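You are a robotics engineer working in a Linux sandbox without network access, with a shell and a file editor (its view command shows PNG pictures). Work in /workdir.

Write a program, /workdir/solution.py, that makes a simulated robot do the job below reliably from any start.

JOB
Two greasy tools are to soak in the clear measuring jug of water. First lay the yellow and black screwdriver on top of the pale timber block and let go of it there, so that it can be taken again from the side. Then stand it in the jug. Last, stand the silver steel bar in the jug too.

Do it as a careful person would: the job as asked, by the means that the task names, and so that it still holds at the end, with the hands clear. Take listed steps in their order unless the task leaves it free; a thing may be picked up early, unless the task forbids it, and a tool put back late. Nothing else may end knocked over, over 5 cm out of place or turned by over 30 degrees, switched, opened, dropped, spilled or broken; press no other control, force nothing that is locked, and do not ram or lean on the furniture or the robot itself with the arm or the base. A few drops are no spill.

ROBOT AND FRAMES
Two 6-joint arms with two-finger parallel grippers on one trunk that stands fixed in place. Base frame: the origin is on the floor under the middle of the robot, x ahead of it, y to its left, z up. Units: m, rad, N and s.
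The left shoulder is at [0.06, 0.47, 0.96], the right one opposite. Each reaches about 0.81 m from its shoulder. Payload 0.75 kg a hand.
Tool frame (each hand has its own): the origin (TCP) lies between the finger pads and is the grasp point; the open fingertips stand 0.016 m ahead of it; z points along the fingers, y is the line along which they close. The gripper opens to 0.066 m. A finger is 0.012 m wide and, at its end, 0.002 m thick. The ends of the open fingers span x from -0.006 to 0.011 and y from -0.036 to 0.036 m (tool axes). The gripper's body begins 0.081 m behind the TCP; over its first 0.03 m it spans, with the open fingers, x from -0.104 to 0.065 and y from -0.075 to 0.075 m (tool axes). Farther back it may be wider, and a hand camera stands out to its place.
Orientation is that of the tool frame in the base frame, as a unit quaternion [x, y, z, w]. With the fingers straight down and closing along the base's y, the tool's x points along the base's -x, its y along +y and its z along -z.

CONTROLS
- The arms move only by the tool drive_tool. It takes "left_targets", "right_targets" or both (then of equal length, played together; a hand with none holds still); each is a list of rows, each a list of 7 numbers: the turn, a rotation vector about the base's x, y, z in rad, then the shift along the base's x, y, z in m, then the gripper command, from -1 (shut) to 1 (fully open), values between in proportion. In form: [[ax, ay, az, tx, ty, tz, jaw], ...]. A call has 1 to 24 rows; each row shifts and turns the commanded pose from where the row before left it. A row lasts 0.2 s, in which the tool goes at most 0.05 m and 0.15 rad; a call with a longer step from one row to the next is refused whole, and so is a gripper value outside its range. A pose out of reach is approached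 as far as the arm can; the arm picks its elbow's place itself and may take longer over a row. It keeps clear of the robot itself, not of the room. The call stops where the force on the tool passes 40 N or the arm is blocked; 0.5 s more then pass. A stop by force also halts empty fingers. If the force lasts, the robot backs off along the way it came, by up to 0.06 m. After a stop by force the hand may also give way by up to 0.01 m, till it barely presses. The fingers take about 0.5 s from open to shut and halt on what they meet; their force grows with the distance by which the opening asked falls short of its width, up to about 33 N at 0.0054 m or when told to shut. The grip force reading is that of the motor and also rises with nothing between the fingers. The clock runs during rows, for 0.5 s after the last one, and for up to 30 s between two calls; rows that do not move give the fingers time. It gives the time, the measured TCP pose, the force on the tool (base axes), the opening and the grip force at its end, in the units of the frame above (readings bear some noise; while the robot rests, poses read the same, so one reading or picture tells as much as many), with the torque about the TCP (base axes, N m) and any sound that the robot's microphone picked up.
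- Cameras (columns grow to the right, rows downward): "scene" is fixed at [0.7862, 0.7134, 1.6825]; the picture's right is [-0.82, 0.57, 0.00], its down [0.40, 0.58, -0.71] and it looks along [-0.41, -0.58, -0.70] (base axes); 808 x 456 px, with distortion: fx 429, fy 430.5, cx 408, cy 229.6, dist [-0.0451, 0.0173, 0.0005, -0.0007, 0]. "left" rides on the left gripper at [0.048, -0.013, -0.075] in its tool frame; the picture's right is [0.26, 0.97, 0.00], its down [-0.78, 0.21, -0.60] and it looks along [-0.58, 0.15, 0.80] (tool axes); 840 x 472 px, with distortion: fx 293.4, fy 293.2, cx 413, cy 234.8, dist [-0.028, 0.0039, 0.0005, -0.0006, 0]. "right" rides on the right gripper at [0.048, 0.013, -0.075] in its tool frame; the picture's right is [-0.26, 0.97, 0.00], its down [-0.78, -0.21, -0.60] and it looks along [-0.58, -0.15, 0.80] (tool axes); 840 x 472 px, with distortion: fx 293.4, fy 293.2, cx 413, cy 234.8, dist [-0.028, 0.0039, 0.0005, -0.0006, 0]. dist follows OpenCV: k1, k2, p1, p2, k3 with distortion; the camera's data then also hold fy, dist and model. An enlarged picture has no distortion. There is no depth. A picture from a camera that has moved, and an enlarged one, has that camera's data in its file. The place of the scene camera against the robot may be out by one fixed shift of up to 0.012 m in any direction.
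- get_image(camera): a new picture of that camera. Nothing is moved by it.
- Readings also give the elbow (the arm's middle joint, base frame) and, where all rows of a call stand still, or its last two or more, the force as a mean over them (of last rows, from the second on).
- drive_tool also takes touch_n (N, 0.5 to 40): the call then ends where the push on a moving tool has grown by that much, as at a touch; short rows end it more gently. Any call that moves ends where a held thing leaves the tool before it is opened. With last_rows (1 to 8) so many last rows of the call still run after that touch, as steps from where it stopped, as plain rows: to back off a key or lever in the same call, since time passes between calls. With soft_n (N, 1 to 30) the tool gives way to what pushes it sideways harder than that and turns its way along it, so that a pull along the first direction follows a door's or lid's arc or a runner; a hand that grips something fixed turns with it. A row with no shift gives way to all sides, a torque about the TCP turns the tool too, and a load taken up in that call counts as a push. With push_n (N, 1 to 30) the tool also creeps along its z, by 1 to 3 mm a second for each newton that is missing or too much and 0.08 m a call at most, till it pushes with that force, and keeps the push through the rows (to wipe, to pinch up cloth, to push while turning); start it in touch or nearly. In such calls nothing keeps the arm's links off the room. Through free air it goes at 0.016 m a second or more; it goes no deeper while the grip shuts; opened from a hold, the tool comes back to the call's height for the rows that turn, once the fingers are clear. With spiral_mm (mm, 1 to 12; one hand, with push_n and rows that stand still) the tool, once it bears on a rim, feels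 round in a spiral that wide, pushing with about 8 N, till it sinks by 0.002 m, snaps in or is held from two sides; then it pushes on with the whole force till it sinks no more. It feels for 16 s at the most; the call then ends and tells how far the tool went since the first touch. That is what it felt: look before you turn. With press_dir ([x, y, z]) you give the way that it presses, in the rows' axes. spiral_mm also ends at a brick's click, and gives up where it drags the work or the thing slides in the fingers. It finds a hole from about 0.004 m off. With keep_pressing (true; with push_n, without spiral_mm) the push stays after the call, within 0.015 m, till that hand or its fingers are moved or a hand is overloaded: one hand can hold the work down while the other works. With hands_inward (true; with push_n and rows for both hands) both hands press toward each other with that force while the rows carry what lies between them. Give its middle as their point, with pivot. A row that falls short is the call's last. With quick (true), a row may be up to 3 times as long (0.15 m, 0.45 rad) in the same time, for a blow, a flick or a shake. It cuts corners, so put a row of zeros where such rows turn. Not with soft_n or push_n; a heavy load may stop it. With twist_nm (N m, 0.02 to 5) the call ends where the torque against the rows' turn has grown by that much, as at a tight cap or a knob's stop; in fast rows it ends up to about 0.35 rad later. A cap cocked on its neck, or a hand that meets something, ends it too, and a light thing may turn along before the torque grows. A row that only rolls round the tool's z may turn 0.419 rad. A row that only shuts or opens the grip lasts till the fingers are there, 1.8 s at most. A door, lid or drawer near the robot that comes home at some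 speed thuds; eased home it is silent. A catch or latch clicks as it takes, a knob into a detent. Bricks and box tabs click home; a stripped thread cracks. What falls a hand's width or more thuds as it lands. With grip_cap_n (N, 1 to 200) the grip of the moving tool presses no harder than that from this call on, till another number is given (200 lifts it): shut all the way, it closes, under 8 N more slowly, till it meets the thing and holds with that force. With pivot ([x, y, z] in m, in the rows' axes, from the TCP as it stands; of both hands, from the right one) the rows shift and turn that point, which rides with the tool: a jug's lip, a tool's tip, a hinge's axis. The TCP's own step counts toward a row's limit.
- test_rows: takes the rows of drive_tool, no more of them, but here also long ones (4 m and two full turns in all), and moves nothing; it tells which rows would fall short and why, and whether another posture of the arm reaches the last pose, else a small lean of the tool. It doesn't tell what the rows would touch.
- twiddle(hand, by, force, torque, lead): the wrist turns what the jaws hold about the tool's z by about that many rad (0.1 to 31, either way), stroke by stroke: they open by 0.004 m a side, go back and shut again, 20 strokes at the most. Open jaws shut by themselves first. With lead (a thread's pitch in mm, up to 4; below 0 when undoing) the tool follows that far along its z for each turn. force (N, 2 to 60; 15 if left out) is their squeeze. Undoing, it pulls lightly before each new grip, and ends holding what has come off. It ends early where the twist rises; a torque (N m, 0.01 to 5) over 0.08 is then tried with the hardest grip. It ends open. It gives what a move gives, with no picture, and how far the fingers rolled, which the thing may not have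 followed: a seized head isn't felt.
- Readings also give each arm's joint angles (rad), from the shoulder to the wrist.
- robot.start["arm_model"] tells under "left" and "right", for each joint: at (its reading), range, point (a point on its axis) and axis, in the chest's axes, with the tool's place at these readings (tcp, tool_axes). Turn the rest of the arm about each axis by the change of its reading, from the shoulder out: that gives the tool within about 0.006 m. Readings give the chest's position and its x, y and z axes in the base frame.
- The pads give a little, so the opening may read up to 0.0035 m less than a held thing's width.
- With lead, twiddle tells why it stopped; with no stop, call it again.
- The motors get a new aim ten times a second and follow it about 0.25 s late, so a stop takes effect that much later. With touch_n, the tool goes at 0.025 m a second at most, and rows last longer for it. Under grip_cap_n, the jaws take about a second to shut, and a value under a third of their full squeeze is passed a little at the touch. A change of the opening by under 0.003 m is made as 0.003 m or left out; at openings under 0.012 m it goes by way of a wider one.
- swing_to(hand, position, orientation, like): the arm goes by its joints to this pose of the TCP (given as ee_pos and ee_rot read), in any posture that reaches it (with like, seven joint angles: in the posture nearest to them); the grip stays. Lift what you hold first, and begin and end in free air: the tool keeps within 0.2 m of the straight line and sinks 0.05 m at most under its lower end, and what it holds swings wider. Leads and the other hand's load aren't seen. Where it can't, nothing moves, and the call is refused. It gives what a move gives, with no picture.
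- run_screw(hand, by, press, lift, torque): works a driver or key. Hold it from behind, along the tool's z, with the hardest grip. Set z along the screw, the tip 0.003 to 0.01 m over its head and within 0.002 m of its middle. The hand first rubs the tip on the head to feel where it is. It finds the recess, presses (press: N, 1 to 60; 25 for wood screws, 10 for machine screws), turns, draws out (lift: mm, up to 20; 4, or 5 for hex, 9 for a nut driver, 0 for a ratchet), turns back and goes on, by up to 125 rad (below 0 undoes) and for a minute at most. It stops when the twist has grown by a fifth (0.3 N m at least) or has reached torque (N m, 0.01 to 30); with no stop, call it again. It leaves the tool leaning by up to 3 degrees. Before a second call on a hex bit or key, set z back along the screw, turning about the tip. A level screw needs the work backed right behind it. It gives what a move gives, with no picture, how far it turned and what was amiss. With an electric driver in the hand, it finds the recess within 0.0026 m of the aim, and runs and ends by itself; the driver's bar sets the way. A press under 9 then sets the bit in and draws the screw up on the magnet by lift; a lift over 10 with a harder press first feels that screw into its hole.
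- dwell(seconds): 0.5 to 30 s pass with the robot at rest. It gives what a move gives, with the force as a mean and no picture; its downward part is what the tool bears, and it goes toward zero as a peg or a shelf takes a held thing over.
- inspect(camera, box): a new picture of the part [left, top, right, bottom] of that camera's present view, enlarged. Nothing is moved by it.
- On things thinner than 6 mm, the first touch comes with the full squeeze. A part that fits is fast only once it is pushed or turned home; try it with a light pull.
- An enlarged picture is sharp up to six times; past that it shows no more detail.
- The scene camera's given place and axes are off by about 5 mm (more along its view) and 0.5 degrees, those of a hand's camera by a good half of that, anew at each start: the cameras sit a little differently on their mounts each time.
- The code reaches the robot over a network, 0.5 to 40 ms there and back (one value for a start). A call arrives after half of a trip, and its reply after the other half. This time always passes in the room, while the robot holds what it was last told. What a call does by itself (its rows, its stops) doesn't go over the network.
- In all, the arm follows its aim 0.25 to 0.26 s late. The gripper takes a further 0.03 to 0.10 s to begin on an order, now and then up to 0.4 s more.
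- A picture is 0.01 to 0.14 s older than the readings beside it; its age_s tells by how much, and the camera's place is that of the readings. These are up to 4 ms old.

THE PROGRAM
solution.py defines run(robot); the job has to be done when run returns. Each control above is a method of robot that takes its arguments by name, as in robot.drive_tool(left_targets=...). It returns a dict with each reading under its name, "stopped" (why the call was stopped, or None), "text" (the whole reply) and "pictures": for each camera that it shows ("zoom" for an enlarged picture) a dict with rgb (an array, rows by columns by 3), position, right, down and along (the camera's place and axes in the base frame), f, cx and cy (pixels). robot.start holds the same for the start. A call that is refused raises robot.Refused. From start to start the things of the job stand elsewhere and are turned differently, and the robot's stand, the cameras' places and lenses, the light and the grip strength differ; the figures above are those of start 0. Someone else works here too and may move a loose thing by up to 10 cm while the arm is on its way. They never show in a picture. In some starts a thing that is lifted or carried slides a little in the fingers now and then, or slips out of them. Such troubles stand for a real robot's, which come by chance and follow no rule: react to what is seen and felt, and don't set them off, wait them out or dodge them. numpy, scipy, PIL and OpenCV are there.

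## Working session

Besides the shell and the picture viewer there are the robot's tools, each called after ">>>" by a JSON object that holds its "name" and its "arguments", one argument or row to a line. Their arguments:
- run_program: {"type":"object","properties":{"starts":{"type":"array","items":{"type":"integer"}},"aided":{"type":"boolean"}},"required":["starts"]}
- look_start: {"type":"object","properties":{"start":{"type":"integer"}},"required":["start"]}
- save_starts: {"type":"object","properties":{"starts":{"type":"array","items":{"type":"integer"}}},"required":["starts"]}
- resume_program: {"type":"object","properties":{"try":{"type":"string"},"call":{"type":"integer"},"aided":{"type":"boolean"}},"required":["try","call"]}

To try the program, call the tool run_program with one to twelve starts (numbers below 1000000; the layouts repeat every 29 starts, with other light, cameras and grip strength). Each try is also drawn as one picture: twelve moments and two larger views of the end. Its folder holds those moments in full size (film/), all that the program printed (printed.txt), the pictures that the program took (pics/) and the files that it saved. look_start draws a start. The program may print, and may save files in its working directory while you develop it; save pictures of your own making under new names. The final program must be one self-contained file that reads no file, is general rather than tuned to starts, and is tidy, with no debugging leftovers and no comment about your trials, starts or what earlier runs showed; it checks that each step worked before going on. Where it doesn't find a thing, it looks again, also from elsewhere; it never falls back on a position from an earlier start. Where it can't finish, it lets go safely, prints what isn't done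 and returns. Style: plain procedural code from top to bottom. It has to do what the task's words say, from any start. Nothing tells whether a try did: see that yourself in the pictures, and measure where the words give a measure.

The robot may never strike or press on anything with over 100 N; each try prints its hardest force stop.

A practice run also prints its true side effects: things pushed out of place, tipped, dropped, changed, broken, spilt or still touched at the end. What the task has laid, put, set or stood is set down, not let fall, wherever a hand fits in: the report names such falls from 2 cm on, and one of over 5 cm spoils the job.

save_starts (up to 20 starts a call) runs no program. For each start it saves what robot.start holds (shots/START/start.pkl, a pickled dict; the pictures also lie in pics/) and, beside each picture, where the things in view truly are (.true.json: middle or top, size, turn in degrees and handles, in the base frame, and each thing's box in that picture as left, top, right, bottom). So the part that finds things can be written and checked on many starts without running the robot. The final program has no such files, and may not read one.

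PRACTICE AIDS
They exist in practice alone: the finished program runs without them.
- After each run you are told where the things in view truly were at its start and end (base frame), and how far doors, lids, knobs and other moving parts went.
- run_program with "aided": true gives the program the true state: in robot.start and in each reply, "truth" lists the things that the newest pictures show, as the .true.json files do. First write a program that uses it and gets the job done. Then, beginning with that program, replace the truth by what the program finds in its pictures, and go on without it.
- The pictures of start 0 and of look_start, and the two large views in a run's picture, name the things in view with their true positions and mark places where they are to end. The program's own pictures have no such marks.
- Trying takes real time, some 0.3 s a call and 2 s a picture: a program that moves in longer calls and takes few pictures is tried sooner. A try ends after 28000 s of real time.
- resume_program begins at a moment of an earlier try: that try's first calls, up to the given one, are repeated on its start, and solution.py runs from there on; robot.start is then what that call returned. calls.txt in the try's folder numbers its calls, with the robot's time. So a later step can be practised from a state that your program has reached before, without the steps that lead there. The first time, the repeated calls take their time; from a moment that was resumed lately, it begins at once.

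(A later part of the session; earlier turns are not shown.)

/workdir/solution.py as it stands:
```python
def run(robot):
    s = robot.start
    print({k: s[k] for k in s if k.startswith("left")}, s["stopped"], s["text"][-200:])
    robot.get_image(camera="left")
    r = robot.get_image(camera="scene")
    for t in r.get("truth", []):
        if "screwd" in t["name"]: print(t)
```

```bash
cd /workdir && cp keep/final_033.py solution.py && cat src/1_head.py src/2_geom.py src/3_motion.py
```

```text
"""Lay the screwdriver on the timber block, take it again from the side and stand it in
the jug, then stand the steel bar in the jug.

Hands and cameras are first calibrated on the block. Each thing is found by fitting a
model of its shape to pictures, and each move is planned clear of all that was found.
"""
from itertools import zip_longest
from types import SimpleNamespace

import cv2
import numpy as np
from scipy.optimize import least_squares
from scipy.spatial.transform import Rotation

# ---------------------------------------------------------------- the robot

HANDS = ("left", "right")
OTHER = {"left": "right", "right": "left"}
UPPER_ARM, FOREARM, WRIST_TO_TCP, ELBOW_CRANK = 0.3059, 0.3, 0.1997, 0.196
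# Joint ranges that are used: short of the stops, the straight elbow and the straight wrist.
JOINT_LOW = np.array([-1.9, -1.2, 0.52, -2.9, 0.25, -2.92])
JOINT_HIGH = np.array([1.9, 1.18, 2.75, 2.9, 2.1, 2.92])
FULL_OPENING = 0.066
PIXEL = 0.0009
# Cross-sections of a finger in the tool frame: z, x from, x to, inner and outer y beyond the pad.
FINGER = np.array([[0.016, -0.004, 0.008, 0.0, 0.002],
                   [-0.036, -0.020, 0.024, 0.005, 0.025],
                   [-0.050, -0.028, 0.031, 0.007, 0.028],
                   [-0.060, -0.027, 0.030, 0.008, 0.029],
                   [-0.078, -0.019, 0.024, 0.008, 0.029]])
PAD = np.array([0.002, 0.0, 0.0])
FINGERTIPS = np.array([[0.0084, -0.0333, 0.016], [0.0084, 0.0333, 0.016]])
# Balls (x, y, z, radius) that cover the rest of a hand: rail, cameras, motor and wrist.
HAND_BALLS = np.array(
    [[x, y, -0.091, 0.017] for x in (-0.009, 0.012) for y in np.linspace(-0.062, 0.062, 7)]
    + [[x, y, z, 0.018] for x, z in ((-0.100, -0.120), (-0.075, -0.130)) for y in (-0.014, 0.014)]
    + [[0.052, -0.012, -0.084, 0.015], [0.052, 0.012, -0.084, 0.015], [-0.05, 0, -0.132, 0.018],
       [-0.005, 0, -0.122, 0.042], [0, 0, -0.165, 0.045], [0, 0, -0.2, 0.045]])

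# ---------------------------------------------------------------- the things

UP = np.array([0.0, 0.0, 1.0])
TABLE = 0.86
BLOCK_TOP, BLOCK_BEVEL = TABLE + 0.12, 0.00025
BLOCK_BOX = np.array([[-0.13, -0.06, TABLE], [0.13, 0.06, BLOCK_TOP]])
JUG_FLOOR, JUG_WATER, JUG_RIM = TABLE + 0.004, TABLE + 0.095, TABLE + 0.145
JUG_RADII, JUG_SPOUT = (0.0505, 0.0585), 0.011
JUG_HANDLE_BOX = np.array([[0.058, -0.012, TABLE + 0.015], [0.104, 0.012, TABLE + 0.135]])
# The workplace, about the middle button of the control panel.
FURNITURE_BOXES = np.array([[[-0.040, -0.130, TABLE], [0.137, 0.115, TABLE + 0.062]],
                            [[-0.015, -0.120, TABLE], [0.130, 0.100, TABLE + 0.088]],
                            [[0.070, -0.120, TABLE], [0.125, -0.070, TABLE + 0.105]],
                            [[0.020, 0.110, TABLE], [1.0, 0.345, TABLE + 0.065]],
                            [[-0.040, 0.345, TABLE], [0.6, 0.900, TABLE + 0.055]],
                            [[0.230, -0.380, TABLE], [0.6, 0.0, TABLE + 0.075]],
                            [[0.330, -0.530, TABLE], [0.5, -0.380, TABLE + 0.290]]])
TABLE_AREA = np.array([[-0.332, -0.53], [0.30, 0.80]])
# The panel's coloured parts: x, y, height, and their tints.
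PANEL_MARKS = np.array([[0.0, -0.042, 0.074, -0.6, -0.8], [0.0, 0.042, 0.074, 1.0, 0.0], [0.0, 0.084, 0.074, -0.9, 0.4],
                        [0.006, -0.094, 0.078, 1.0, 0.0], [0.098, -0.094, 0.098, 1.0, 0.0],
                        [-0.014, -0.072, 0.063, 0.15, 1.0], [-0.014, -0.116, 0.063, 0.15, 1.0],
                        [0.038, -0.072, 0.063, 0.15, 1.0], [0.038, -0.116, 0.063, 0.15, 1.0]])

# The tools are measured from their middles along their axes.
#   profile, rods     the radius along the tool, and rods (from, to, radius) that cover it
#   height            of its axis as it lies
#   coarsest          the largest pixel at which it is looked for
#   least_in_jug      the score from which it counts as seen in the jug
#   widths, gap       the openings that the fingers may read on it, and their opening as they go round it
#   grips, slants     where it may be gripped, and the fingers' angles to it for a grip from the side
#   marks             its looks: what is to be seen, with which weight, from where to where, how far to either side
TOOLS = {
    "screwdriver": SimpleNamespace(
        profile=([-0.102, -0.097, -0.088, -0.05, -0.025, -0.003, 0.002, 0.102],
                 [0.008, 0.0135, 0.0165, 0.0165, 0.013, 0.0125, 0.0032, 0.0032]),
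        rods=[(-0.088, -0.012, 0.017), (0.0, 0.1, 0.004)], height=0.015, coarsest=0.003, least_in_jug=0.42,
        widths=(0.02, 0.038), gap=0.05,
        middle_grips=(-0.038, -0.05, -0.065), end_grips=(-0.07,), slants=(35, 45, 55),
        marks=[("yellow", 0.3, -0.018, -0.003, (0.003, 0.009)), ("yellow", 0.2, -0.100, -0.091, (0.004, 0.009)),
               ("yellow", -0.3, -0.080, -0.030, (0.004, 0.011)), ("yellow", -0.2, -0.02, 0.0, (0.016, 0.02)),
               ("yellow", -0.1, -0.114, -0.106, (0.003, 0.008)), ("dark", 0.15, -0.080, -0.030, (0.004, 0.011)),
               ("lengthwise", 0.1, -0.088, -0.045, (0.0165,)), ("lengthwise", 0.25, 0.012, 0.096, (0.0025,)),
               ("lengthwise", -0.15, -0.14, -0.112, (0.0025,))]),
    "bar": SimpleNamespace(
        profile=([-0.075, -0.05, -0.042, 0.075], [0.009, 0.009, 0.006, 0.006]),
        rods=[(-0.069, -0.05, 0.009), (-0.05, 0.071, 0.006)], height=0.008, coarsest=0.0014, least_in_jug=0.33,
        widths=(0.007, 0.022), gap=0.034,
        middle_grips=(-0.008, -0.028, 0.012), end_grips=(-0.061,), slants=(50, 42, 58),
        marks=[("lengthwise", 0.35, -0.04, 0.06, (0.002, 0.0055)), ("lengthwise", 0.1, -0.07, -0.052, (0.009,)),
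               ("lengthwise", -0.1, -0.04, 0.07, (0.011, 0.015)), ("busy", 0.35, -0.04, 0.06, (0.002, 0.0055)),
               ("busy", 0.25, -0.075, -0.052, (0.004, 0.009)), ("busy", 0.25, 0.066, 0.075, (0.001, 0.004)),
               ("busy", -0.35, -0.035, 0.075, (0.0105, 0.015)), ("busy", -0.35, -0.088, -0.079, (0.002, 0.007)),
               ("busy", -0.35, 0.079, 0.088, (0.001, 0.004)), ("yellow", -0.5, -0.07, 0.07, (0.002,))]),
}

# Plans are chosen by their cost; from this cost on they cannot be carried out.
TOO_DEAR = 40

# What is known at present.
#   robot, reading, random      the robot, its last reply, and the source of trial values for fits and plans
#   aim, way, trim, gap         for each arm: the joints' aims, last directions and corrections, and the opening asked
#   stated_shoulder, mount      the places of the shoulders and the cameras as the robot gives them
#   shoulder, offsets, fixes    the calibration of the shoulders, the joints and the cameras
#   whole, cast                 for each camera: its whole view, and its colour cast
#   block, jug, panel           their places (x, y, yaw)
#   tools, last_seen            the lies (middle, direction) of the tools that are not held, and where to look first
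#   held                        for a hand that holds a tool: its name and its lie in the tool frame
#   fresh                       a lie that has just been measured
#   missed                      places at which a tool did not show before a grip, with its scores there
#   jug_views                   views of the jug before the bar is in it
W = SimpleNamespace()


class Trouble(Exception):
    """A step did not work out."""


class NotFound(Trouble):
    """A thing did not show from any side."""


# ---------------------------------------------------------------- geometry


def unit(v):
    return v / np.maximum(np.linalg.norm(v, axis=-1, keepdims=True), 1e-9)


def length(v):
    return np.sqrt(dot(v, v))


def dot(a, b):
    return sum(a[..., k] * b[..., k] for k in range(a.shape[-1]))


def apply(R, v):
    return np.einsum("...ij,...j->...i", R, v)


def inverse(R):
    return np.swapaxes(R, -1, -2)


def turn(axis, angle):
    """Rotation matrices about the x, y or z axis (0, 1 or 2)."""
    i, j = (axis + 1) % 3, (axis + 2) % 3
    R = np.zeros(np.shape(angle) + (3, 3))
    R[..., axis, axis] = 1
    R[..., i, i] = R[..., j, j] = np.cos(angle)
    R[..., j, i], R[..., i, j] = np.sin(angle), -np.sin(angle)
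    return R


def heading(yaw, dip=0.0):
    """Unit vectors of that yaw that dip below the level by that angle."""
    return np.stack(np.broadcast_arrays(np.cos(yaw) * np.cos(dip), np.sin(yaw) * np.cos(dip), -np.sin(dip)), -1)


def yaw_of(v):
    return np.arctan2(v[..., 1], v[..., 0])


def facing(yaw, dip, roll):
    """Tool axes with the fingers along heading(yaw, dip); unrolled, the tool's x is on the underside."""
    return turn(2, yaw) @ turn(1, np.pi / 2 + dip) @ turn(2, roll)


def frame(first, second):
    """Axes of which the first is given and the second is as near as can be to the one given."""
    third = unit(np.cross(first, second))
    return np.stack(np.broadcast_arrays(first, np.cross(third, first), third), -1)


def grid(*values):
    """All combinations of the values, as one flat array for each."""
    return [g.ravel() for g in np.meshgrid(*values, indexing="ij")]


def spot(place, z=0.0):
    """The point at height z over a place (x, y, ...)."""
    return np.stack(np.broadcast_arrays(place[..., 0], place[..., 1], z), -1)


def from_local(place, points):
    """Points given about a place (x, y, yaw), in the base frame."""
    return points @ turn(2, place[2]).T + spot(place)


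def to_local(place, points):
    return (points - spot(place)) @ turn(2, place[2])


def box_distance(points, box):
    """How far points are beyond the faces of a box."""
    x, y, z = (np.abs(points[..., k] - box[:, k].mean()) - np.ptp(box[:, k]) / 2 for k in range(3))
    return np.maximum(np.maximum(x, y), z)


def segment_distance(points, a, b):
    offset = points - a
    along = dot(offset, unit(b - a))
    nearest = np.clip(along, 0, length(b - a))
    return np.sqrt(np.abs(dot(offset, offset) + nearest * (nearest - 2 * along)))


# ---------------------------------------------------------------- kinematics and clearance


def forward(hand, q):
    """TCP, tool axes and elbow for joint angles q."""
    upper = q[..., 1] + ELBOW_CRANK
    elbow = W.shoulder[hand] + UPPER_ARM * heading(q[..., 0], upper - np.pi / 2)
    fore = turn(2, q[..., 0]) @ turn(1, q[..., 1] + q[..., 2])
    R = fore @ turn(2, q[..., 3]) @ turn(1, q[..., 4]) @ turn(2, q[..., 5])
    return elbow + FOREARM * fore[..., 2] + WRIST_TO_TCP * R[..., 2], R, elbow


def joints_for(hand, p, R):
    """Joint angles for poses of the TCP; those out of reach come out with a straight elbow."""
    wrist = p - WRIST_TO_TCP * R[..., 2] - W.shoulder[hand]
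    cosine = (dot(wrist, wrist) - UPPER_ARM ** 2 - FOREARM ** 2) / (2 * UPPER_ARM * FOREARM)
    bend = np.arccos(np.clip(cosine, -1, 1))
    upper = (np.arctan2(length(wrist[..., :2]), wrist[..., 2])
             - np.arctan2(FOREARM * np.sin(bend), UPPER_ARM + FOREARM * np.cos(bend)))
    M = inverse(turn(2, yaw_of(wrist)) @ turn(1, upper + bend)) @ R
    return np.stack([yaw_of(wrist), upper - ELBOW_CRANK, bend + ELBOW_CRANK,
                     np.arctan2(M[..., 1, 2], M[..., 0, 2]), np.arccos(np.clip(M[..., 2, 2], -1, 1)),
                     np.arctan2(M[..., 2, 1], -M[..., 2, 0])], -1)


def joint_room(q):
    """How far the joints are inside their ranges, and from folding the camera bracket onto the forearm."""
    folded = 3.3 - 0.5 * np.abs(q[..., 5]) - q[..., 4]
    return np.minimum(np.minimum(q - JOINT_LOW, JOINT_HIGH - q).min(-1), folded)


def read_pose(hand):
    return np.array(W.reading[hand + "_ee_pos"]), Rotation.from_quat(W.reading[hand + "_ee_rot"]).as_matrix()


def read_joints(hand, p=None, R=None):
    """The joint angles as the motors read them, at present or for a pose that was read."""
    if p is None:
        p, R = read_pose(hand)
    return joints_for(hand, p - W.stated_shoulder[hand] + W.shoulder[hand], R)


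def joints(hand):
    """The joint angles as they truly are."""
    return read_joints(hand) + W.offsets[hand]


def pose(hand):
    return forward(hand, joints(hand))[:2]


def opening(hand):
    return W.reading[hand + "_opening"]


def finger_points(gap, depths):
    """Corners of the fingers' cross-sections in the tool frame, as (finger, corner, xyz)."""
    x0, x1, y0, y1 = (np.interp(-depths, -FINGER[:, 0], FINGER[:, k]) for k in range(1, 5))
    one = np.concatenate([np.stack([x, y + gap / 2, depths], -1) for x in (x0, x1) for y in (y0, y1)])
    return np.stack([one, one * [1, -1, 1]])


def middle_and_ends(name, lie):
    return lie[0] + np.outer((0, 1, -1), TOOLS[name].profile[0][-1] * lie[1])


def shifted_hold(lie, angle, slide=0.0):
    """A held tool's lie in the tool frame after it has turned about the pads and slid along itself."""
    direction = apply(turn(1, angle), lie[1])
    return PAD + apply(turn(1, angle), lie[0] - PAD) + np.asarray(slide)[..., None] * direction, direction


def tool_balls(name, lie):
    """Balls that cover a tool with this middle and direction."""
    along, radius = TOOLS[name].profile
    s = np.linspace(along[0] + 0.008, along[-1] - 0.004, 14)
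    return np.c_[lie[0] + s[:, None] * lie[1], np.interp(s, along, radius)]


def jug_radius(z):
    return np.interp(z, (TABLE, JUG_RIM), JUG_RADII)


def spout_bulge(angle):
    """How far the rim stands out at that angle from the spout."""
    return JUG_SPOUT * np.exp(-(angle / 0.42) ** 2)


def jug_distance(points):
    local = to_local(W.jug, points)
    section = np.stack([length(local[..., :2]), local[..., 2]], -1)
    wall = segment_distance(section, np.array([JUG_RADII[0], TABLE]), np.array([JUG_RADII[1], JUG_RIM]))
    return np.minimum(wall - 0.002, box_distance(local, JUG_HANDLE_BOX))


def tools_distance(points):
    """Distance to the tools that are not in a hand."""
    distance = np.full(points.shape[:-1], 1.0)
    for name, (middle, direction) in W.tools.items():
        for a, b, radius in TOOLS[name].rods:
            to_axis = segment_distance(points, middle + a * direction, middle + b * direction)
            distance = np.minimum(distance, to_axis - radius)
    return distance


def furniture_distance(points):
    return np.min([box_distance(points - spot(W.panel), box) for box in FURNITURE_BOXES], 0)


def room_distance(points, grace=0.0):
    """Distance to the nearest thing; table and block count as lower by grace."""
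    raised = points + np.multiply.outer(grace, UP)
    found = [raised[..., 2] - TABLE, tools_distance(points)]
    if W.block is not None:
        found.append(box_distance(to_local(W.block, raised), BLOCK_BOX))
    if W.panel is not None:
        found.append(furniture_distance(points))
    found.append(points[..., 2] - JUG_RIM if W.jug is None else jug_distance(points))
    return np.min(found, 0)


def parked(hand):
    """The posture in which an arm is out of the other arm's way and of the cameras' view."""
    yaw = 0.25 * np.sign(W.shoulder[hand][1])
    return joints_for(hand, W.shoulder[hand] + 0.24 * heading(yaw) + 0.2 * UP, facing(yaw, 1.3, 0.0))


def clearance(hand, q, gap, held=None, resting=False, other=parked):
    """Free space round an arm, its fingers and what they hold, for postures q.

    With resting, the fingertips and the held tool may lie on the table or on the block.
    The other arm counts as parked, or with other=joints as where it is now.
    """
    p, R, elbow = forward(hand, q)
    fingers = finger_points(gap, np.linspace(0.016, -0.074, 19 if resting else 7)).reshape(-1, 3)
    carried = tool_balls(*held) if held else np.zeros((0, 4))
    balls = np.concatenate([HAND_BALLS, np.c_[fingers, 0 * fingers[:, 0]], carried])
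    grace = np.r_[0 * HAND_BALLS[:, 0], np.clip(fingers[:, 2] + 0.02, 0, 0.025), 0 * carried[:, 0] + 0.025]
    points = p[..., None, :] + balls[:, :3] @ inverse(R)
    elbow, wrist = elbow[..., None, :], (p - WRIST_TO_TCP * R[..., 2])[..., None, :]
    shoulder = W.shoulder[hand]
    far_p, far_R, far_elbow = forward(OTHER[hand], other(OTHER[hand]))
    far_wrist = far_p - WRIST_TO_TCP * far_R[:, 2]
    found = [room_distance(points, grace * resting),
             segment_distance(points, shoulder - 0.13 * UP, shoulder - 0.03 * UP) - 0.075,
             segment_distance(points, shoulder, elbow) - 0.02,
             segment_distance(points, far_elbow, far_wrist) - 0.05,
             segment_distance(points, far_wrist, far_p - 0.08 * far_R[:, 2]) - 0.11]
    forearm = elbow + np.linspace(0, 0.8, 5)[:, None] * (wrist - elbow)
    return np.minimum((np.min(found, 0) - balls[:, 3]).min(-1), room_distance(forearm).min(-1) - 0.045)


# ---------------------------------------------------------------- moving


def friction_lag(hand, q, way):
    """By how much the joints come to rest off their aims after turning that way (+1 or -1)."""
    p, R, _ = forward(hand, q)
    lever = length((p - 0.1 * R[:, 2] - W.shoulder[hand])[:2])
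    onward = np.array([-0.002, 0.026 * lever - 0.008, 0.001, -0.006, -0.001, -0.003])
    back = np.array([0.002, 0.078 * lever, 0.012, 0.006, 0.006, 0.003])
    return np.where(way > 0, onward, back) + W.trim[hand]


def anchor(hand):
    """Give an arm a known aim where it stands, since rows count from the aim."""
    lag = np.mean([friction_lag(hand, joints(hand), way) for way in (1, -1)], 0)
    for aim in (read_joints(hand) - lag, read_joints(hand)):
        p, R, _ = forward(hand, aim)
        W.aim[hand] = aim
        try:
            W.reading = W.robot.swing_to(hand=hand, position=(p - W.shoulder[hand] + W.stated_shoulder[hand]).tolist(),
                                         orientation=Rotation.from_matrix(R).as_quat().tolist(),
                                         like=np.insert(aim, 2, 0).tolist())
            return
        except W.robot.Refused:
            note("anchor refused", hand)  # DEBUG
            continue


def send(hand, rows):
    """Play rows with the present grip. Tells whether they were stopped."""
    jaw = 2 * W.gap[hand] / FULL_OPENING - 1
    for first in range(0, len(rows), 24):
        targets = [[*map(float, row), float(jaw)] for row in rows[first:first + 24]]
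        W.reading = W.robot.drive_tool(**{hand + "_targets": targets})
        if W.reading["stopped"]:
            note("STOP", hand, W.reading["stopped"][:200], pose(hand)[0], W.reading[hand + "_ft_force"])  # DEBUG
            for each in HANDS:
                anchor(each)
            return True
    return False


def drive(hand, postures, speed):
    """Pass through postures, aiming ahead of the joints' friction. Tells whether it was stopped."""
    rows, q = [], joints(hand)
    for goal in postures:
        line = forward(hand, np.linspace(q, goal, 9))[0]
        travel = max(length(np.diff(line, axis=0)).sum(), 0.22 * np.abs(goal - q).max())
        W.way[hand] = np.where(np.abs(goal - q) > 0.0015, np.sign(goal - q), W.way[hand])
        for step in np.linspace(q, goal, int(travel / (0.2 * speed)) + 2)[1:]:
            aim = step - W.offsets[hand] - friction_lag(hand, step, W.way[hand])
            p, R, _ = forward(hand, np.array([W.aim[hand], aim]))
            row = np.r_[Rotation.from_matrix(R[1] @ R[0].T).as_rotvec(), p[1] - p[0]]
            parts = int(max(length(row[:3]) / 0.145, length(row[3:]) / 0.048)) + 1
            rows += [row / parts] * parts
            W.aim[hand] = aim
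        q = goal
    stopped = send(hand, rows + [np.zeros(6)])
    check_grip()
    return stopped


def miss(hand, q):
    """How far the TCP is from where posture q has it."""
    return length(pose(hand)[0] - forward(hand, q)[0])


def settle(hand, q, within):
    """Work off what is left between the arm and posture q, in free air."""
    for _ in range(4):
        note("  settle", 1000 * (pose(hand)[0] - forward(hand, q)[0]).round(4), "dq", (1000 * (joints(hand) - q)).round(), "way", W.way[hand], "trim", (1000 * W.trim[hand]).round().ravel())  # DEBUG
        if miss(hand, q) < within:
            return
        W.trim[hand] = np.clip(W.trim[hand] + 0.5 * (joints(hand) - q), -0.015, 0.015)
        drive(hand, [q], 0.04)


def grip(hand, gap):
    """Set the fingers that far apart; 0 shuts them."""
    if gap == W.gap[hand] == FULL_OPENING:
        return
    W.gap[hand] = gap
    for _ in range(3):
        if not send(hand, [np.zeros(6)] * 2):
            return


def straight(hand, q, shift, steps=4):
    """Postures that shift the tool along a straight line from postures q on."""
    p, R, _ = forward(hand, q)
    shifts = np.linspace(0, 1, steps + 1)[1:, None] * np.asarray(shift)[..., None, :]
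    return joints_for(hand, p[..., None, :] + shifts, R[..., None, :, :])


def fall_risk(hand, path, held):
    """How bad a fall of the held tool would be at each posture of a path."""
    p, R, _ = forward(hand, path)
    middle = p + apply(R, held[1][0])
    to_edge = (middle[..., :2] - W.panel[:2] - TABLE_AREA[0]).min(-1)
    to_furniture = furniture_distance(spot(middle, TABLE))
    return middle[..., 2] - TABLE + 2 * np.maximum(0.12 - to_edge, 0) + 2 * np.maximum(0.1 - to_furniture, 0)


def route(hand, start, goal, held=None):
    """Postures that lead to the goal through free space, or None."""
    gap = max(opening(hand), W.gap[hand])
    ends = clearance(hand, np.array([start, goal]), gap, held, other=joints)
    best, best_cost = None, np.inf
    for spread in (0.0, 0.1, 0.25, 0.5, 0.8):
        count = 120 if spread else 1
        stray = W.random.normal(size=(count, 1, 6)) + 0.5 * W.random.normal(size=(count, 2, 6))
        vias = np.linspace(start, goal, 5)[[1, 3]] + spread * stray * [0.7, 0.7, 1, 1.5, 1.5, 1.5]
        vias = np.clip(vias, np.minimum(JOINT_LOW, start), np.maximum(JOINT_HIGH, start))
        knots = [np.tile(start, (count, 1)), vias[:, 0], vias[:, 1], np.tile(goal, (count, 1))]
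        path = np.concatenate([np.linspace(a, b, n, axis=1) for a, b, n in zip(knots, knots[1:], (9, 16, 9))], 1)
        steps = length(np.diff(forward(hand, path)[0], axis=1)) + 0.05 * length(np.diff(path, axis=1))
        gone = np.c_[np.zeros(count), np.cumsum(steps, 1)]
        needed = np.minimum(np.minimum(ends[0] + 0.3 * gone, ends[1] + 0.3 * (gone[:, -1:] - gone)) - 0.004, 0.025)
        cost = gone[:, -1] + (4 * fall_risk(hand, path, held).mean(1) if held else 0)
        for k in np.argsort(cost):
            if cost[k] < best_cost and (clearance(hand, path[k], gap, held, other=joints) > needed[k]).all():
                best, best_cost = [*vias[k], goal], cost[k]
        if best and (not held or spread >= 0.25):
            break
    return best


def travel(hand, goal, speed=0.15):
    """Go to a posture through free space."""
    W.trim[hand] = np.zeros(6)
    for _ in range(3):
        way = route(hand, joints(hand), goal, W.held.get(hand))
        if way is None:
            raise Trouble("there is no free way for the %s arm" % hand)
        stopped = drive(hand, way, speed)
        note("travel", hand, "miss %.1f" % (1000 * miss(hand, goal)), goal)  # DEBUG
        if not stopped and miss(hand, goal) < 0.015:
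            return
        anchor(hand)
    raise Trouble("the %s arm does not get where it should" % hand)


def check_grip():
    """See that what is held is still between the fingers."""
    for hand in W.held:
        if opening(hand) < 0.003:
            name = W.held.pop(hand)[0]
            W.last_seen[name] = spot(pose(hand)[0], TABLE)
            raise Trouble("the %s slipped out of the fingers" % name)


def park(*hands):
    for hand in hands:
        if np.abs(joints(hand) - parked(hand)).max() > 0.12:
            travel(hand, parked(hand))
```

```bash
cd /workdir && cat src/4_cam.py src/5_block.py
```

```text
# ---------------------------------------------------------------- pictures


def picture_axes(picture):
    return np.stack([picture["right"], picture["down"], picture["along"]], 1)


def corrected_mount(camera):
    """Place and axes of a camera: in the base frame for the scene's, in the tool frame for a hand's."""
    place, axes = W.mount[camera]
    return place + W.fixes[camera][:3], Rotation.from_rotvec(W.fixes[camera][3:]).as_matrix() @ axes


def camera_pose(camera, readings):
    """Place and axes of a camera at these readings of the arms' joints."""
    place, axes = corrected_mount(camera)
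    if camera == "scene":
        return place, axes
    p, R, _ = forward(camera, readings[camera] + W.offsets[camera])
    return p + R @ place, R @ axes


def outline_of(view, corners):
    return cv2.convexHull(project(view, corners).reshape(-1, 2).astype(np.int32))


def place_view(view):
    """Give a view its camera's calibrated pose, and for each pixel the depth up to which the robot leaves it free."""
    view.place, view.axes = camera_pose(view.camera, view.joints)
    ring = heading(np.arange(0, 6.2, 0.52)) @ view.axes.T
    parts = []
    for hand in HANDS:
        p, R, elbow = forward(hand, view.joints[hand] + W.offsets[hand])
        for depths in (FINGER[:2, 0], FINGER[1:, 0]):
            parts += [corners for corners in p + finger_points(view.gaps[hand], depths) @ R.T
                      if hand == view.camera or depth_of(view, corners).min() > 0.02]
        if hand != view.camera:
            links = np.linspace([W.shoulder[hand] - 0.1 * UP, elbow], [elbow, p - WRIST_TO_TCP * R[:, 2]], 12)
            centres = np.concatenate([p + HAND_BALLS[:, :3] @ R.T, links.reshape(-1, 3)])
            radii = np.r_[HAND_BALLS[:, 3], np.full(24, 0.035)]
            parts += [centre + radius * ring for centre, radius in zip(centres, radii) if depth_of(view, centre) > 0.06]
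    free = np.full(view.rgb.shape[:2], 3, np.float32)
    for corners in sorted(parts, key=lambda part: -depth_of(view, part).min()):
        cv2.fillConvexPoly(free, outline_of(view, corners), depth_of(view, corners).min())
    view.free = cv2.erode(free, np.ones((7, 7), np.uint8), borderValue=0)
    return view


def ramp(values, zero, one):
    return np.clip((values - zero) / (one - zero), 0, 1)


def tints(rgb):
    """Red against green and green against blue, whatever the brightness."""
    return -np.diff(np.log(rgb.astype(np.float32) + 10), axis=-1)


def colour_cast(rgb):
    """The tints that grey things have in a camera's pictures."""
    tint = tints(rgb)[(rgb.min(-1) > 50) & (rgb.max(-1) < 245)]
    return np.median(tint[tint.sum(1) < np.percentile(tint.sum(1), 25) + 0.2], 0)


def add_colours(view):
    """Give a view maps, from 0 to 1, of the colours that things are told by."""
    view.light = view.rgb.astype(np.float32) / 255
    view.edges, view.busy = edge_maps(view.light)
    view.tint = cv2.GaussianBlur(tints(view.rgb), (0, 0), 0.8) - W.cast[view.camera]
    red, green = view.tint[..., 0], view.tint[..., 1]
    view.yellow = ramp(green, 0.33, 0.5) * ramp(np.abs(red - 0.1), 0.3, 0.2)
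    view.dark = ramp(view.light.max(-1), 0.7, 0.4) * ramp(length(view.tint), 0.35, 0.2)
    # Glare bleaches the wood and the colour cast alike; what is plain white may be wood or not.
    glare = ramp(view.light[..., 1], 0.88, 1.0)
    warmth = (red + green + glare * W.cast[view.camera].sum()) * (1 + 2 * glare)
    pale = ramp(green, 0.55, 0.4) * ramp(red, 0.5, 0.35) * ramp(red, -0.08, 0.0)
    view.wood = np.maximum(ramp(warmth, 0.1, 0.25) * pale, 0.5 * ramp(view.light[..., 1], 0.98, 1.0))
    return view


def edge_maps(light):
    """The direction of edges, as vectors of twice their angle and up to 1 long, and their strength from 0 to 1."""
    soft = cv2.GaussianBlur(light, (0, 0), 0.8)
    gx, gy = cv2.Sobel(soft, -1, 1, 0), cv2.Sobel(soft, -1, 0, 1)
    xx, xy, yy = dot(gx, gx), dot(gx, gy), dot(gy, gy)
    tensor = cv2.GaussianBlur(np.stack([yy - xx, -2 * xy, xx + yy], -1), (0, 0), 1.2)
    faint = 0.004 + 5 * np.percentile(tensor[..., 2][(light.max(-1) > 0.3) & (light.max(-1) < 0.95)], 30)
    return tensor[..., :2] / (tensor[..., 2:] + faint), ramp(np.log1p(tensor[..., 2] / faint), 0.2, 4.5)


def make_view(camera, picture):
    view = SimpleNamespace(camera=camera, rgb=np.asarray(picture["rgb"]), dist=picture.get("dist"),
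                           focal=np.array([picture["f"], picture.get("fy", picture["f"])]),
                           middle=np.array([picture["cx"], picture["cy"]]),
                           joints={hand: read_joints(hand) for hand in HANDS},
                           gaps={hand: opening(hand) for hand in HANDS})
    if camera != "scene":
        R = picture_axes(picture) @ W.mount[camera][1].T
        view.joints[camera] = read_joints(camera, picture["position"] - R @ W.mount[camera][0], R)
    return place_view(view)


def depth_of(view, points):
    return (points - view.place) @ view.axes[:, 2]


def project(view, points):
    """Pixels at which points appear."""
    local = (points - view.place) @ view.axes
    xy = np.clip(local[..., :2] / np.maximum(local[..., 2:], 0.004), -8, 8)
    if view.dist is not None:
        k1, k2, p1, p2 = view.dist[:4]
        square = np.minimum(dot(xy, xy), 4)[..., None]
        xy = xy * (1 + k1 * square + k2 * square ** 2 + 2 * (xy @ [p2, p1])[..., None]) + square * [p2, p1]
    return xy * view.focal + view.middle


def sample(image, pixels):
    """Values of an image at pixels of any shape; 0 outside it."""
    flat = pixels.reshape(-1, 2).astype(np.float32)
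    padded = np.concatenate([flat, np.zeros((1024 - len(flat) % 1024, 2), np.float32)])
    values = cv2.remap(image, padded.reshape(-1, 1024, 2), None, cv2.INTER_LINEAR)
    return values.reshape((-1,) + image.shape[2:])[:len(flat)].reshape(pixels.shape[:-1] + image.shape[2:])


def zoom_box(camera, middle):
    """The part of a camera's picture round a point that shows millimetres when enlarged, or None if all of it does."""
    whole = W.whole[camera]
    whole.place, whole.axes = camera_pose(camera, {hand: read_joints(hand) for hand in HANDS})
    zoom = depth_of(whole, middle) / whole.focal[0] / PIXEL
    if zoom < 1.5:
        return None
    size = np.array(whole.rgb.shape[1::-1])
    half = size / 2 / zoom
    centre = np.clip(project(whole, middle), half, size - half)
    return [int(v) for v in np.r_[centre - half, centre + half]]


def look(camera, middle=None):
    """A new view from a camera: all of it, or the part round a point."""
    box = None if middle is None else zoom_box(camera, middle)
    reply = W.robot.inspect(camera=camera, box=box) if box else W.robot.get_image(camera=camera)
    view = add_colours(make_view(camera, reply["pictures"]["zoom" if box else camera]))
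    keep(view, reply)  # DEBUG
    return view


def viewpoints(hand, target, distance, coming):
    """Free postures from which a hand's camera sees the target past its fingers, and their lines of sight."""
    place, axes = W.mount[hand]
    bearing = yaw_of(target - W.shoulder[hand])
    R = facing(*grid(bearing + np.radians(np.arange(-60, 61, 20)), np.radians(np.arange(5, 100, 10)),
                     np.radians(np.arange(0, 360, 20))))
    sight = apply(R, unit(axes[:, 2] - 0.42 * axes[:, 1]))
    q = joints_for(hand, target - distance * sight - apply(R, place), R)
    good = joint_room(q) > 0.08
    for other in {joints, coming}:
        good[good] = clearance(hand, q[good], FULL_OPENING, other=other) > 0.045
    return q[good], sight[good]



# ---------------------------------------------------------------- fitting models to pictures


def best_of(score, candidates, count=1):
    """The candidates that score highest."""
    scores = np.concatenate([score(part) for part in np.array_split(candidates, len(candidates) // 1500 + 1)])
    return candidates[np.argsort(-scores)[:count]]


def refine(score, guess, spread, rounds=8):
    """Improve a guess by random trials in a shrinking neighbourhood."""
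    for k in range(rounds):
        trials = guess + W.random.normal(size=(150, len(guess))) * spread * 0.7 ** k
        guess = best_of(score, np.r_[[guess], trials])[0]
    return guess


def probe(view, image, points):
    """An image's values where points appear, and whether they are in plain sight."""
    pixels = project(view, points)
    return sample(image, pixels), sample(view.free, pixels) > np.abs(depth_of(view, points))


def edge_match(view, points, directions):
    """How well, from -1 to 1, the edges at points run in those directions, and whether they are in sight."""
    field, seen = probe(view, view.edges, points)
    x, y = np.moveaxis(unit(project(view, points + 0.001 * directions) - project(view, points)), -1, 0)
    return field[..., 0] * (x * x - y * y) + field[..., 1] * 2 * x * y, seen


def placed(places, points):
    """Points given about each of many places (x, y, yaw), in the base frame."""
    return points @ inverse(turn(2, places[..., 2])) + spot(places)[..., None, :]


# ---------------------------------------------------------------- the block, and calibration on it


def block_outline(view, places, count):
    """Points on the block's edges, the edges' directions, outward normals and whether they are on its outline."""
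    middle, half = BLOCK_BOX.mean(0), np.ptp(BLOCK_BOX, axis=0) / 2 - BLOCK_BEVEL
    axis, first, second, along = grid(range(3), (-1, 1), (-1, 1), np.linspace(-1, 1, 2 * count + 1)[1::2])
    sides = np.eye(3)[(axis + 1) % 3] * first[:, None], np.eye(3)[(axis + 2) % 3] * second[:, None]
    points = placed(places, middle + half * (sides[0] + sides[1] + np.eye(3)[axis] * along[:, None]))
    edges, *sides = (v @ inverse(turn(2, places[..., 2])) for v in (np.eye(3)[axis], *sides))
    sight = points - view.place
    normals = unit(np.cross(edges, sight))
    normals *= np.sign(dot(normals, sides[0] + sides[1]))[..., None]
    return points, edges, normals, dot(sides[0], sight) * dot(sides[1], sight) < 0


def block_score(view, places, width):
    """The share of the block's outline that has wood just inside it and none just outside."""
    points, _, normals, on_outline = block_outline(view, places, 4)
    inside, seen = probe(view, view.wood, points - width * normals)
    outside, _ = probe(view, view.wood, points + width * normals)
    return ((inside - outside) * (seen & on_outline)).sum(-1) / on_outline.sum(-1)


def spot_block(view):
    """The block's rough place in a view, or None."""
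    x, y = grid(np.arange(0.1, 0.7, 0.01), np.arange(-0.4, 0.55, 0.01))
    middles = spot(np.c_[x, y], BLOCK_BOX[:, 2].mean())
    wooden = probe(view, view.wood, middles[:, None] + 0.02 * heading(np.arange(6)))[0].mean(1) > 0.6
    if not wooden.any():
        return None
    k, yaw = grid(np.flatnonzero(wooden), np.arange(0, np.pi, 0.15))
    place = best_of(lambda places: block_score(view, places, 0.012), np.c_[x[k], y[k], yaw])[0]
    place = refine(lambda places: block_score(view, places, 0.004), place, [0.006, 0.006, 0.06], 5)
    return place if block_score(view, place, 0.012) > 0.4 else None


def block_edges(view, place, reach):
    """Look for the block's outline within reach of where it is expected.

    Gives points on the edges and the edges' directions, about the block, and the rays that they were seen along.
    """
    points, edges, normals, on_outline = block_outline(view, place, 14)
    offsets = np.linspace(-1, 1, 61) * (reach + 0.003)
    across = points[:, None] + offsets[:, None] * normals[:, None]
    wood, seen = probe(view, view.wood, across)
    change = length(np.gradient(cv2.blur(probe(view, view.light, across)[0], (5, 1)), axis=1))
    step = cv2.filter2D(wood, -1, np.sign(-np.arange(-14.0, 15))[None] / 14, borderType=cv2.BORDER_REPLICATE)
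    strength = np.maximum(step, 0) * change * cv2.erode(seen.astype(np.uint8), np.ones((1, 15), np.uint8))
    peak = strength.argmax(1)
    rows = np.arange(len(peak))
    good = on_outline & (seen.mean(1) > 0.7) & (step[rows, peak] > 0.25) & (np.abs(offsets[peak]) < reach)
    rays = unit(across[rows, peak] - view.place) @ view.axes
    return to_local(place, points[good]), edges[good] @ turn(2, place[2]), rays[good]


def edge_errors(camera_place, camera_axes, place, found):
    """The angles by which rays miss the block's edges."""
    points, edges, rays = found
    planes = unit(np.cross(edges @ turn(2, place[2]).T, from_local(place, points) - camera_place))
    return dot(planes, rays @ camera_axes.T)


def fit_block(view, place):
    """The block's exact place in a calibrated view."""
    for reach in (0.012, 0.004):
        found = block_edges(view, place, reach)
        place = least_squares(lambda x: np.r_[x - place, edge_errors(view.place, view.axes, x, found) / 0.002],
                              place, loss="soft_l1").x
    return place


def fingertip_rays(views):
    """The rays along which a hand's camera sees the near corners of its open fingertips."""
    view = views[0]
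    brightest = cv2.GaussianBlur(np.max([v.rgb.max(-1) for v in views], 0), (0, 0), 0.7)
    p, R, _ = forward(view.camera, view.joints[view.camera] + W.offsets[view.camera])
    x, y = grid(np.linspace(-0.012, 0.012, 97), np.linspace(-0.01, 0.01, 81))
    rays = []
    for corner in FINGERTIPS:
        points = p + (corner + np.c_[x, y * np.sign(corner[1]), 0 * x]) @ R.T
        patch = probe(view, brightest, points)[0].reshape(97, 81)
        dark = cv2.threshold(patch, 0, 1, cv2.THRESH_BINARY_INV + cv2.THRESH_OTSU)[1]
        _, labels, sizes, _ = cv2.connectedComponentsWithStats(dark)
        outward = np.where(labels.ravel() == 1 + sizes[1:, 4].argmax(), x - 0.6 * y, -1)
        rays.append(unit(points[outward > outward.max() - 0.0003].mean(0) - view.place) @ view.axes)
    return np.array(rays)


def fingertip_errors(hand, rays):
    place, axes = corrected_mount(hand)
    return (unit(FINGERTIPS - place) @ axes - rays).ravel() / 0.003


def set_calibration(values):
    W.block, W.fixes["scene"] = values[:3], values[3:9]
    for hand, part in zip(HANDS, values[9:].reshape(2, 15)):
        W.offsets[hand], W.fixes[hand], W.shoulder[hand] = part[:6], part[6:12], W.stated_shoulder[hand] + part[12:]


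def calibration_errors(values, views, found, tips):
    """For each view, how far the block's edges are from where these values put them, in units of their scatter."""
    set_calibration(values)
    errors = []
    for view, edges in zip(views, found):
        scatter = 0.005 if view.camera in HANDS else 0.001
        errors.append(edge_errors(*camera_pose(view.camera, view.joints), W.block, edges) / scatter)
    return errors + [fingertip_errors(hand, rays) for hand, rays in tips.items()]


def fit_calibration(views):
    """Fit the joints' offsets, the cameras' mounts and the block's place to views of the block.

    Tells whether all views agree on them.
    """
    for_arm = np.r_[0.02, 0.008, 0.008, 0.05, 0.03, 0.04, np.repeat([0.003, 0.004, 0.005], 3)]
    likely = np.r_[np.ones(3), np.full(6, 0.007), for_arm, for_arm]
    values = first = np.r_[W.block, np.zeros(36)]

    def misfit(x, found, tips):
        softened = np.arcsinh(2 * np.concatenate(calibration_errors(x, views, found, tips))) / 2
        return np.r_[softened, (x - first) / likely]

    for reach in (0.04, 0.02, 0.008, 0.004, 0.003):
        set_calibration(values)
        found = [block_edges(place_view(view), W.block, reach) for view in views]
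        tips = {hand: fingertip_rays([v for v in views if v.camera == hand]) for hand in HANDS if reach < 0.01}
        values = least_squares(misfit, values, args=(found, tips), x_scale=0.01, max_nfev=12).x
    errors = calibration_errors(values, views, found, tips)
    W.errors = errors  # DEBUG
    for view in views:
        place_view(view)
    return all((np.abs(error) < 1).sum() >= 12 for error in errors[:len(views)])
```

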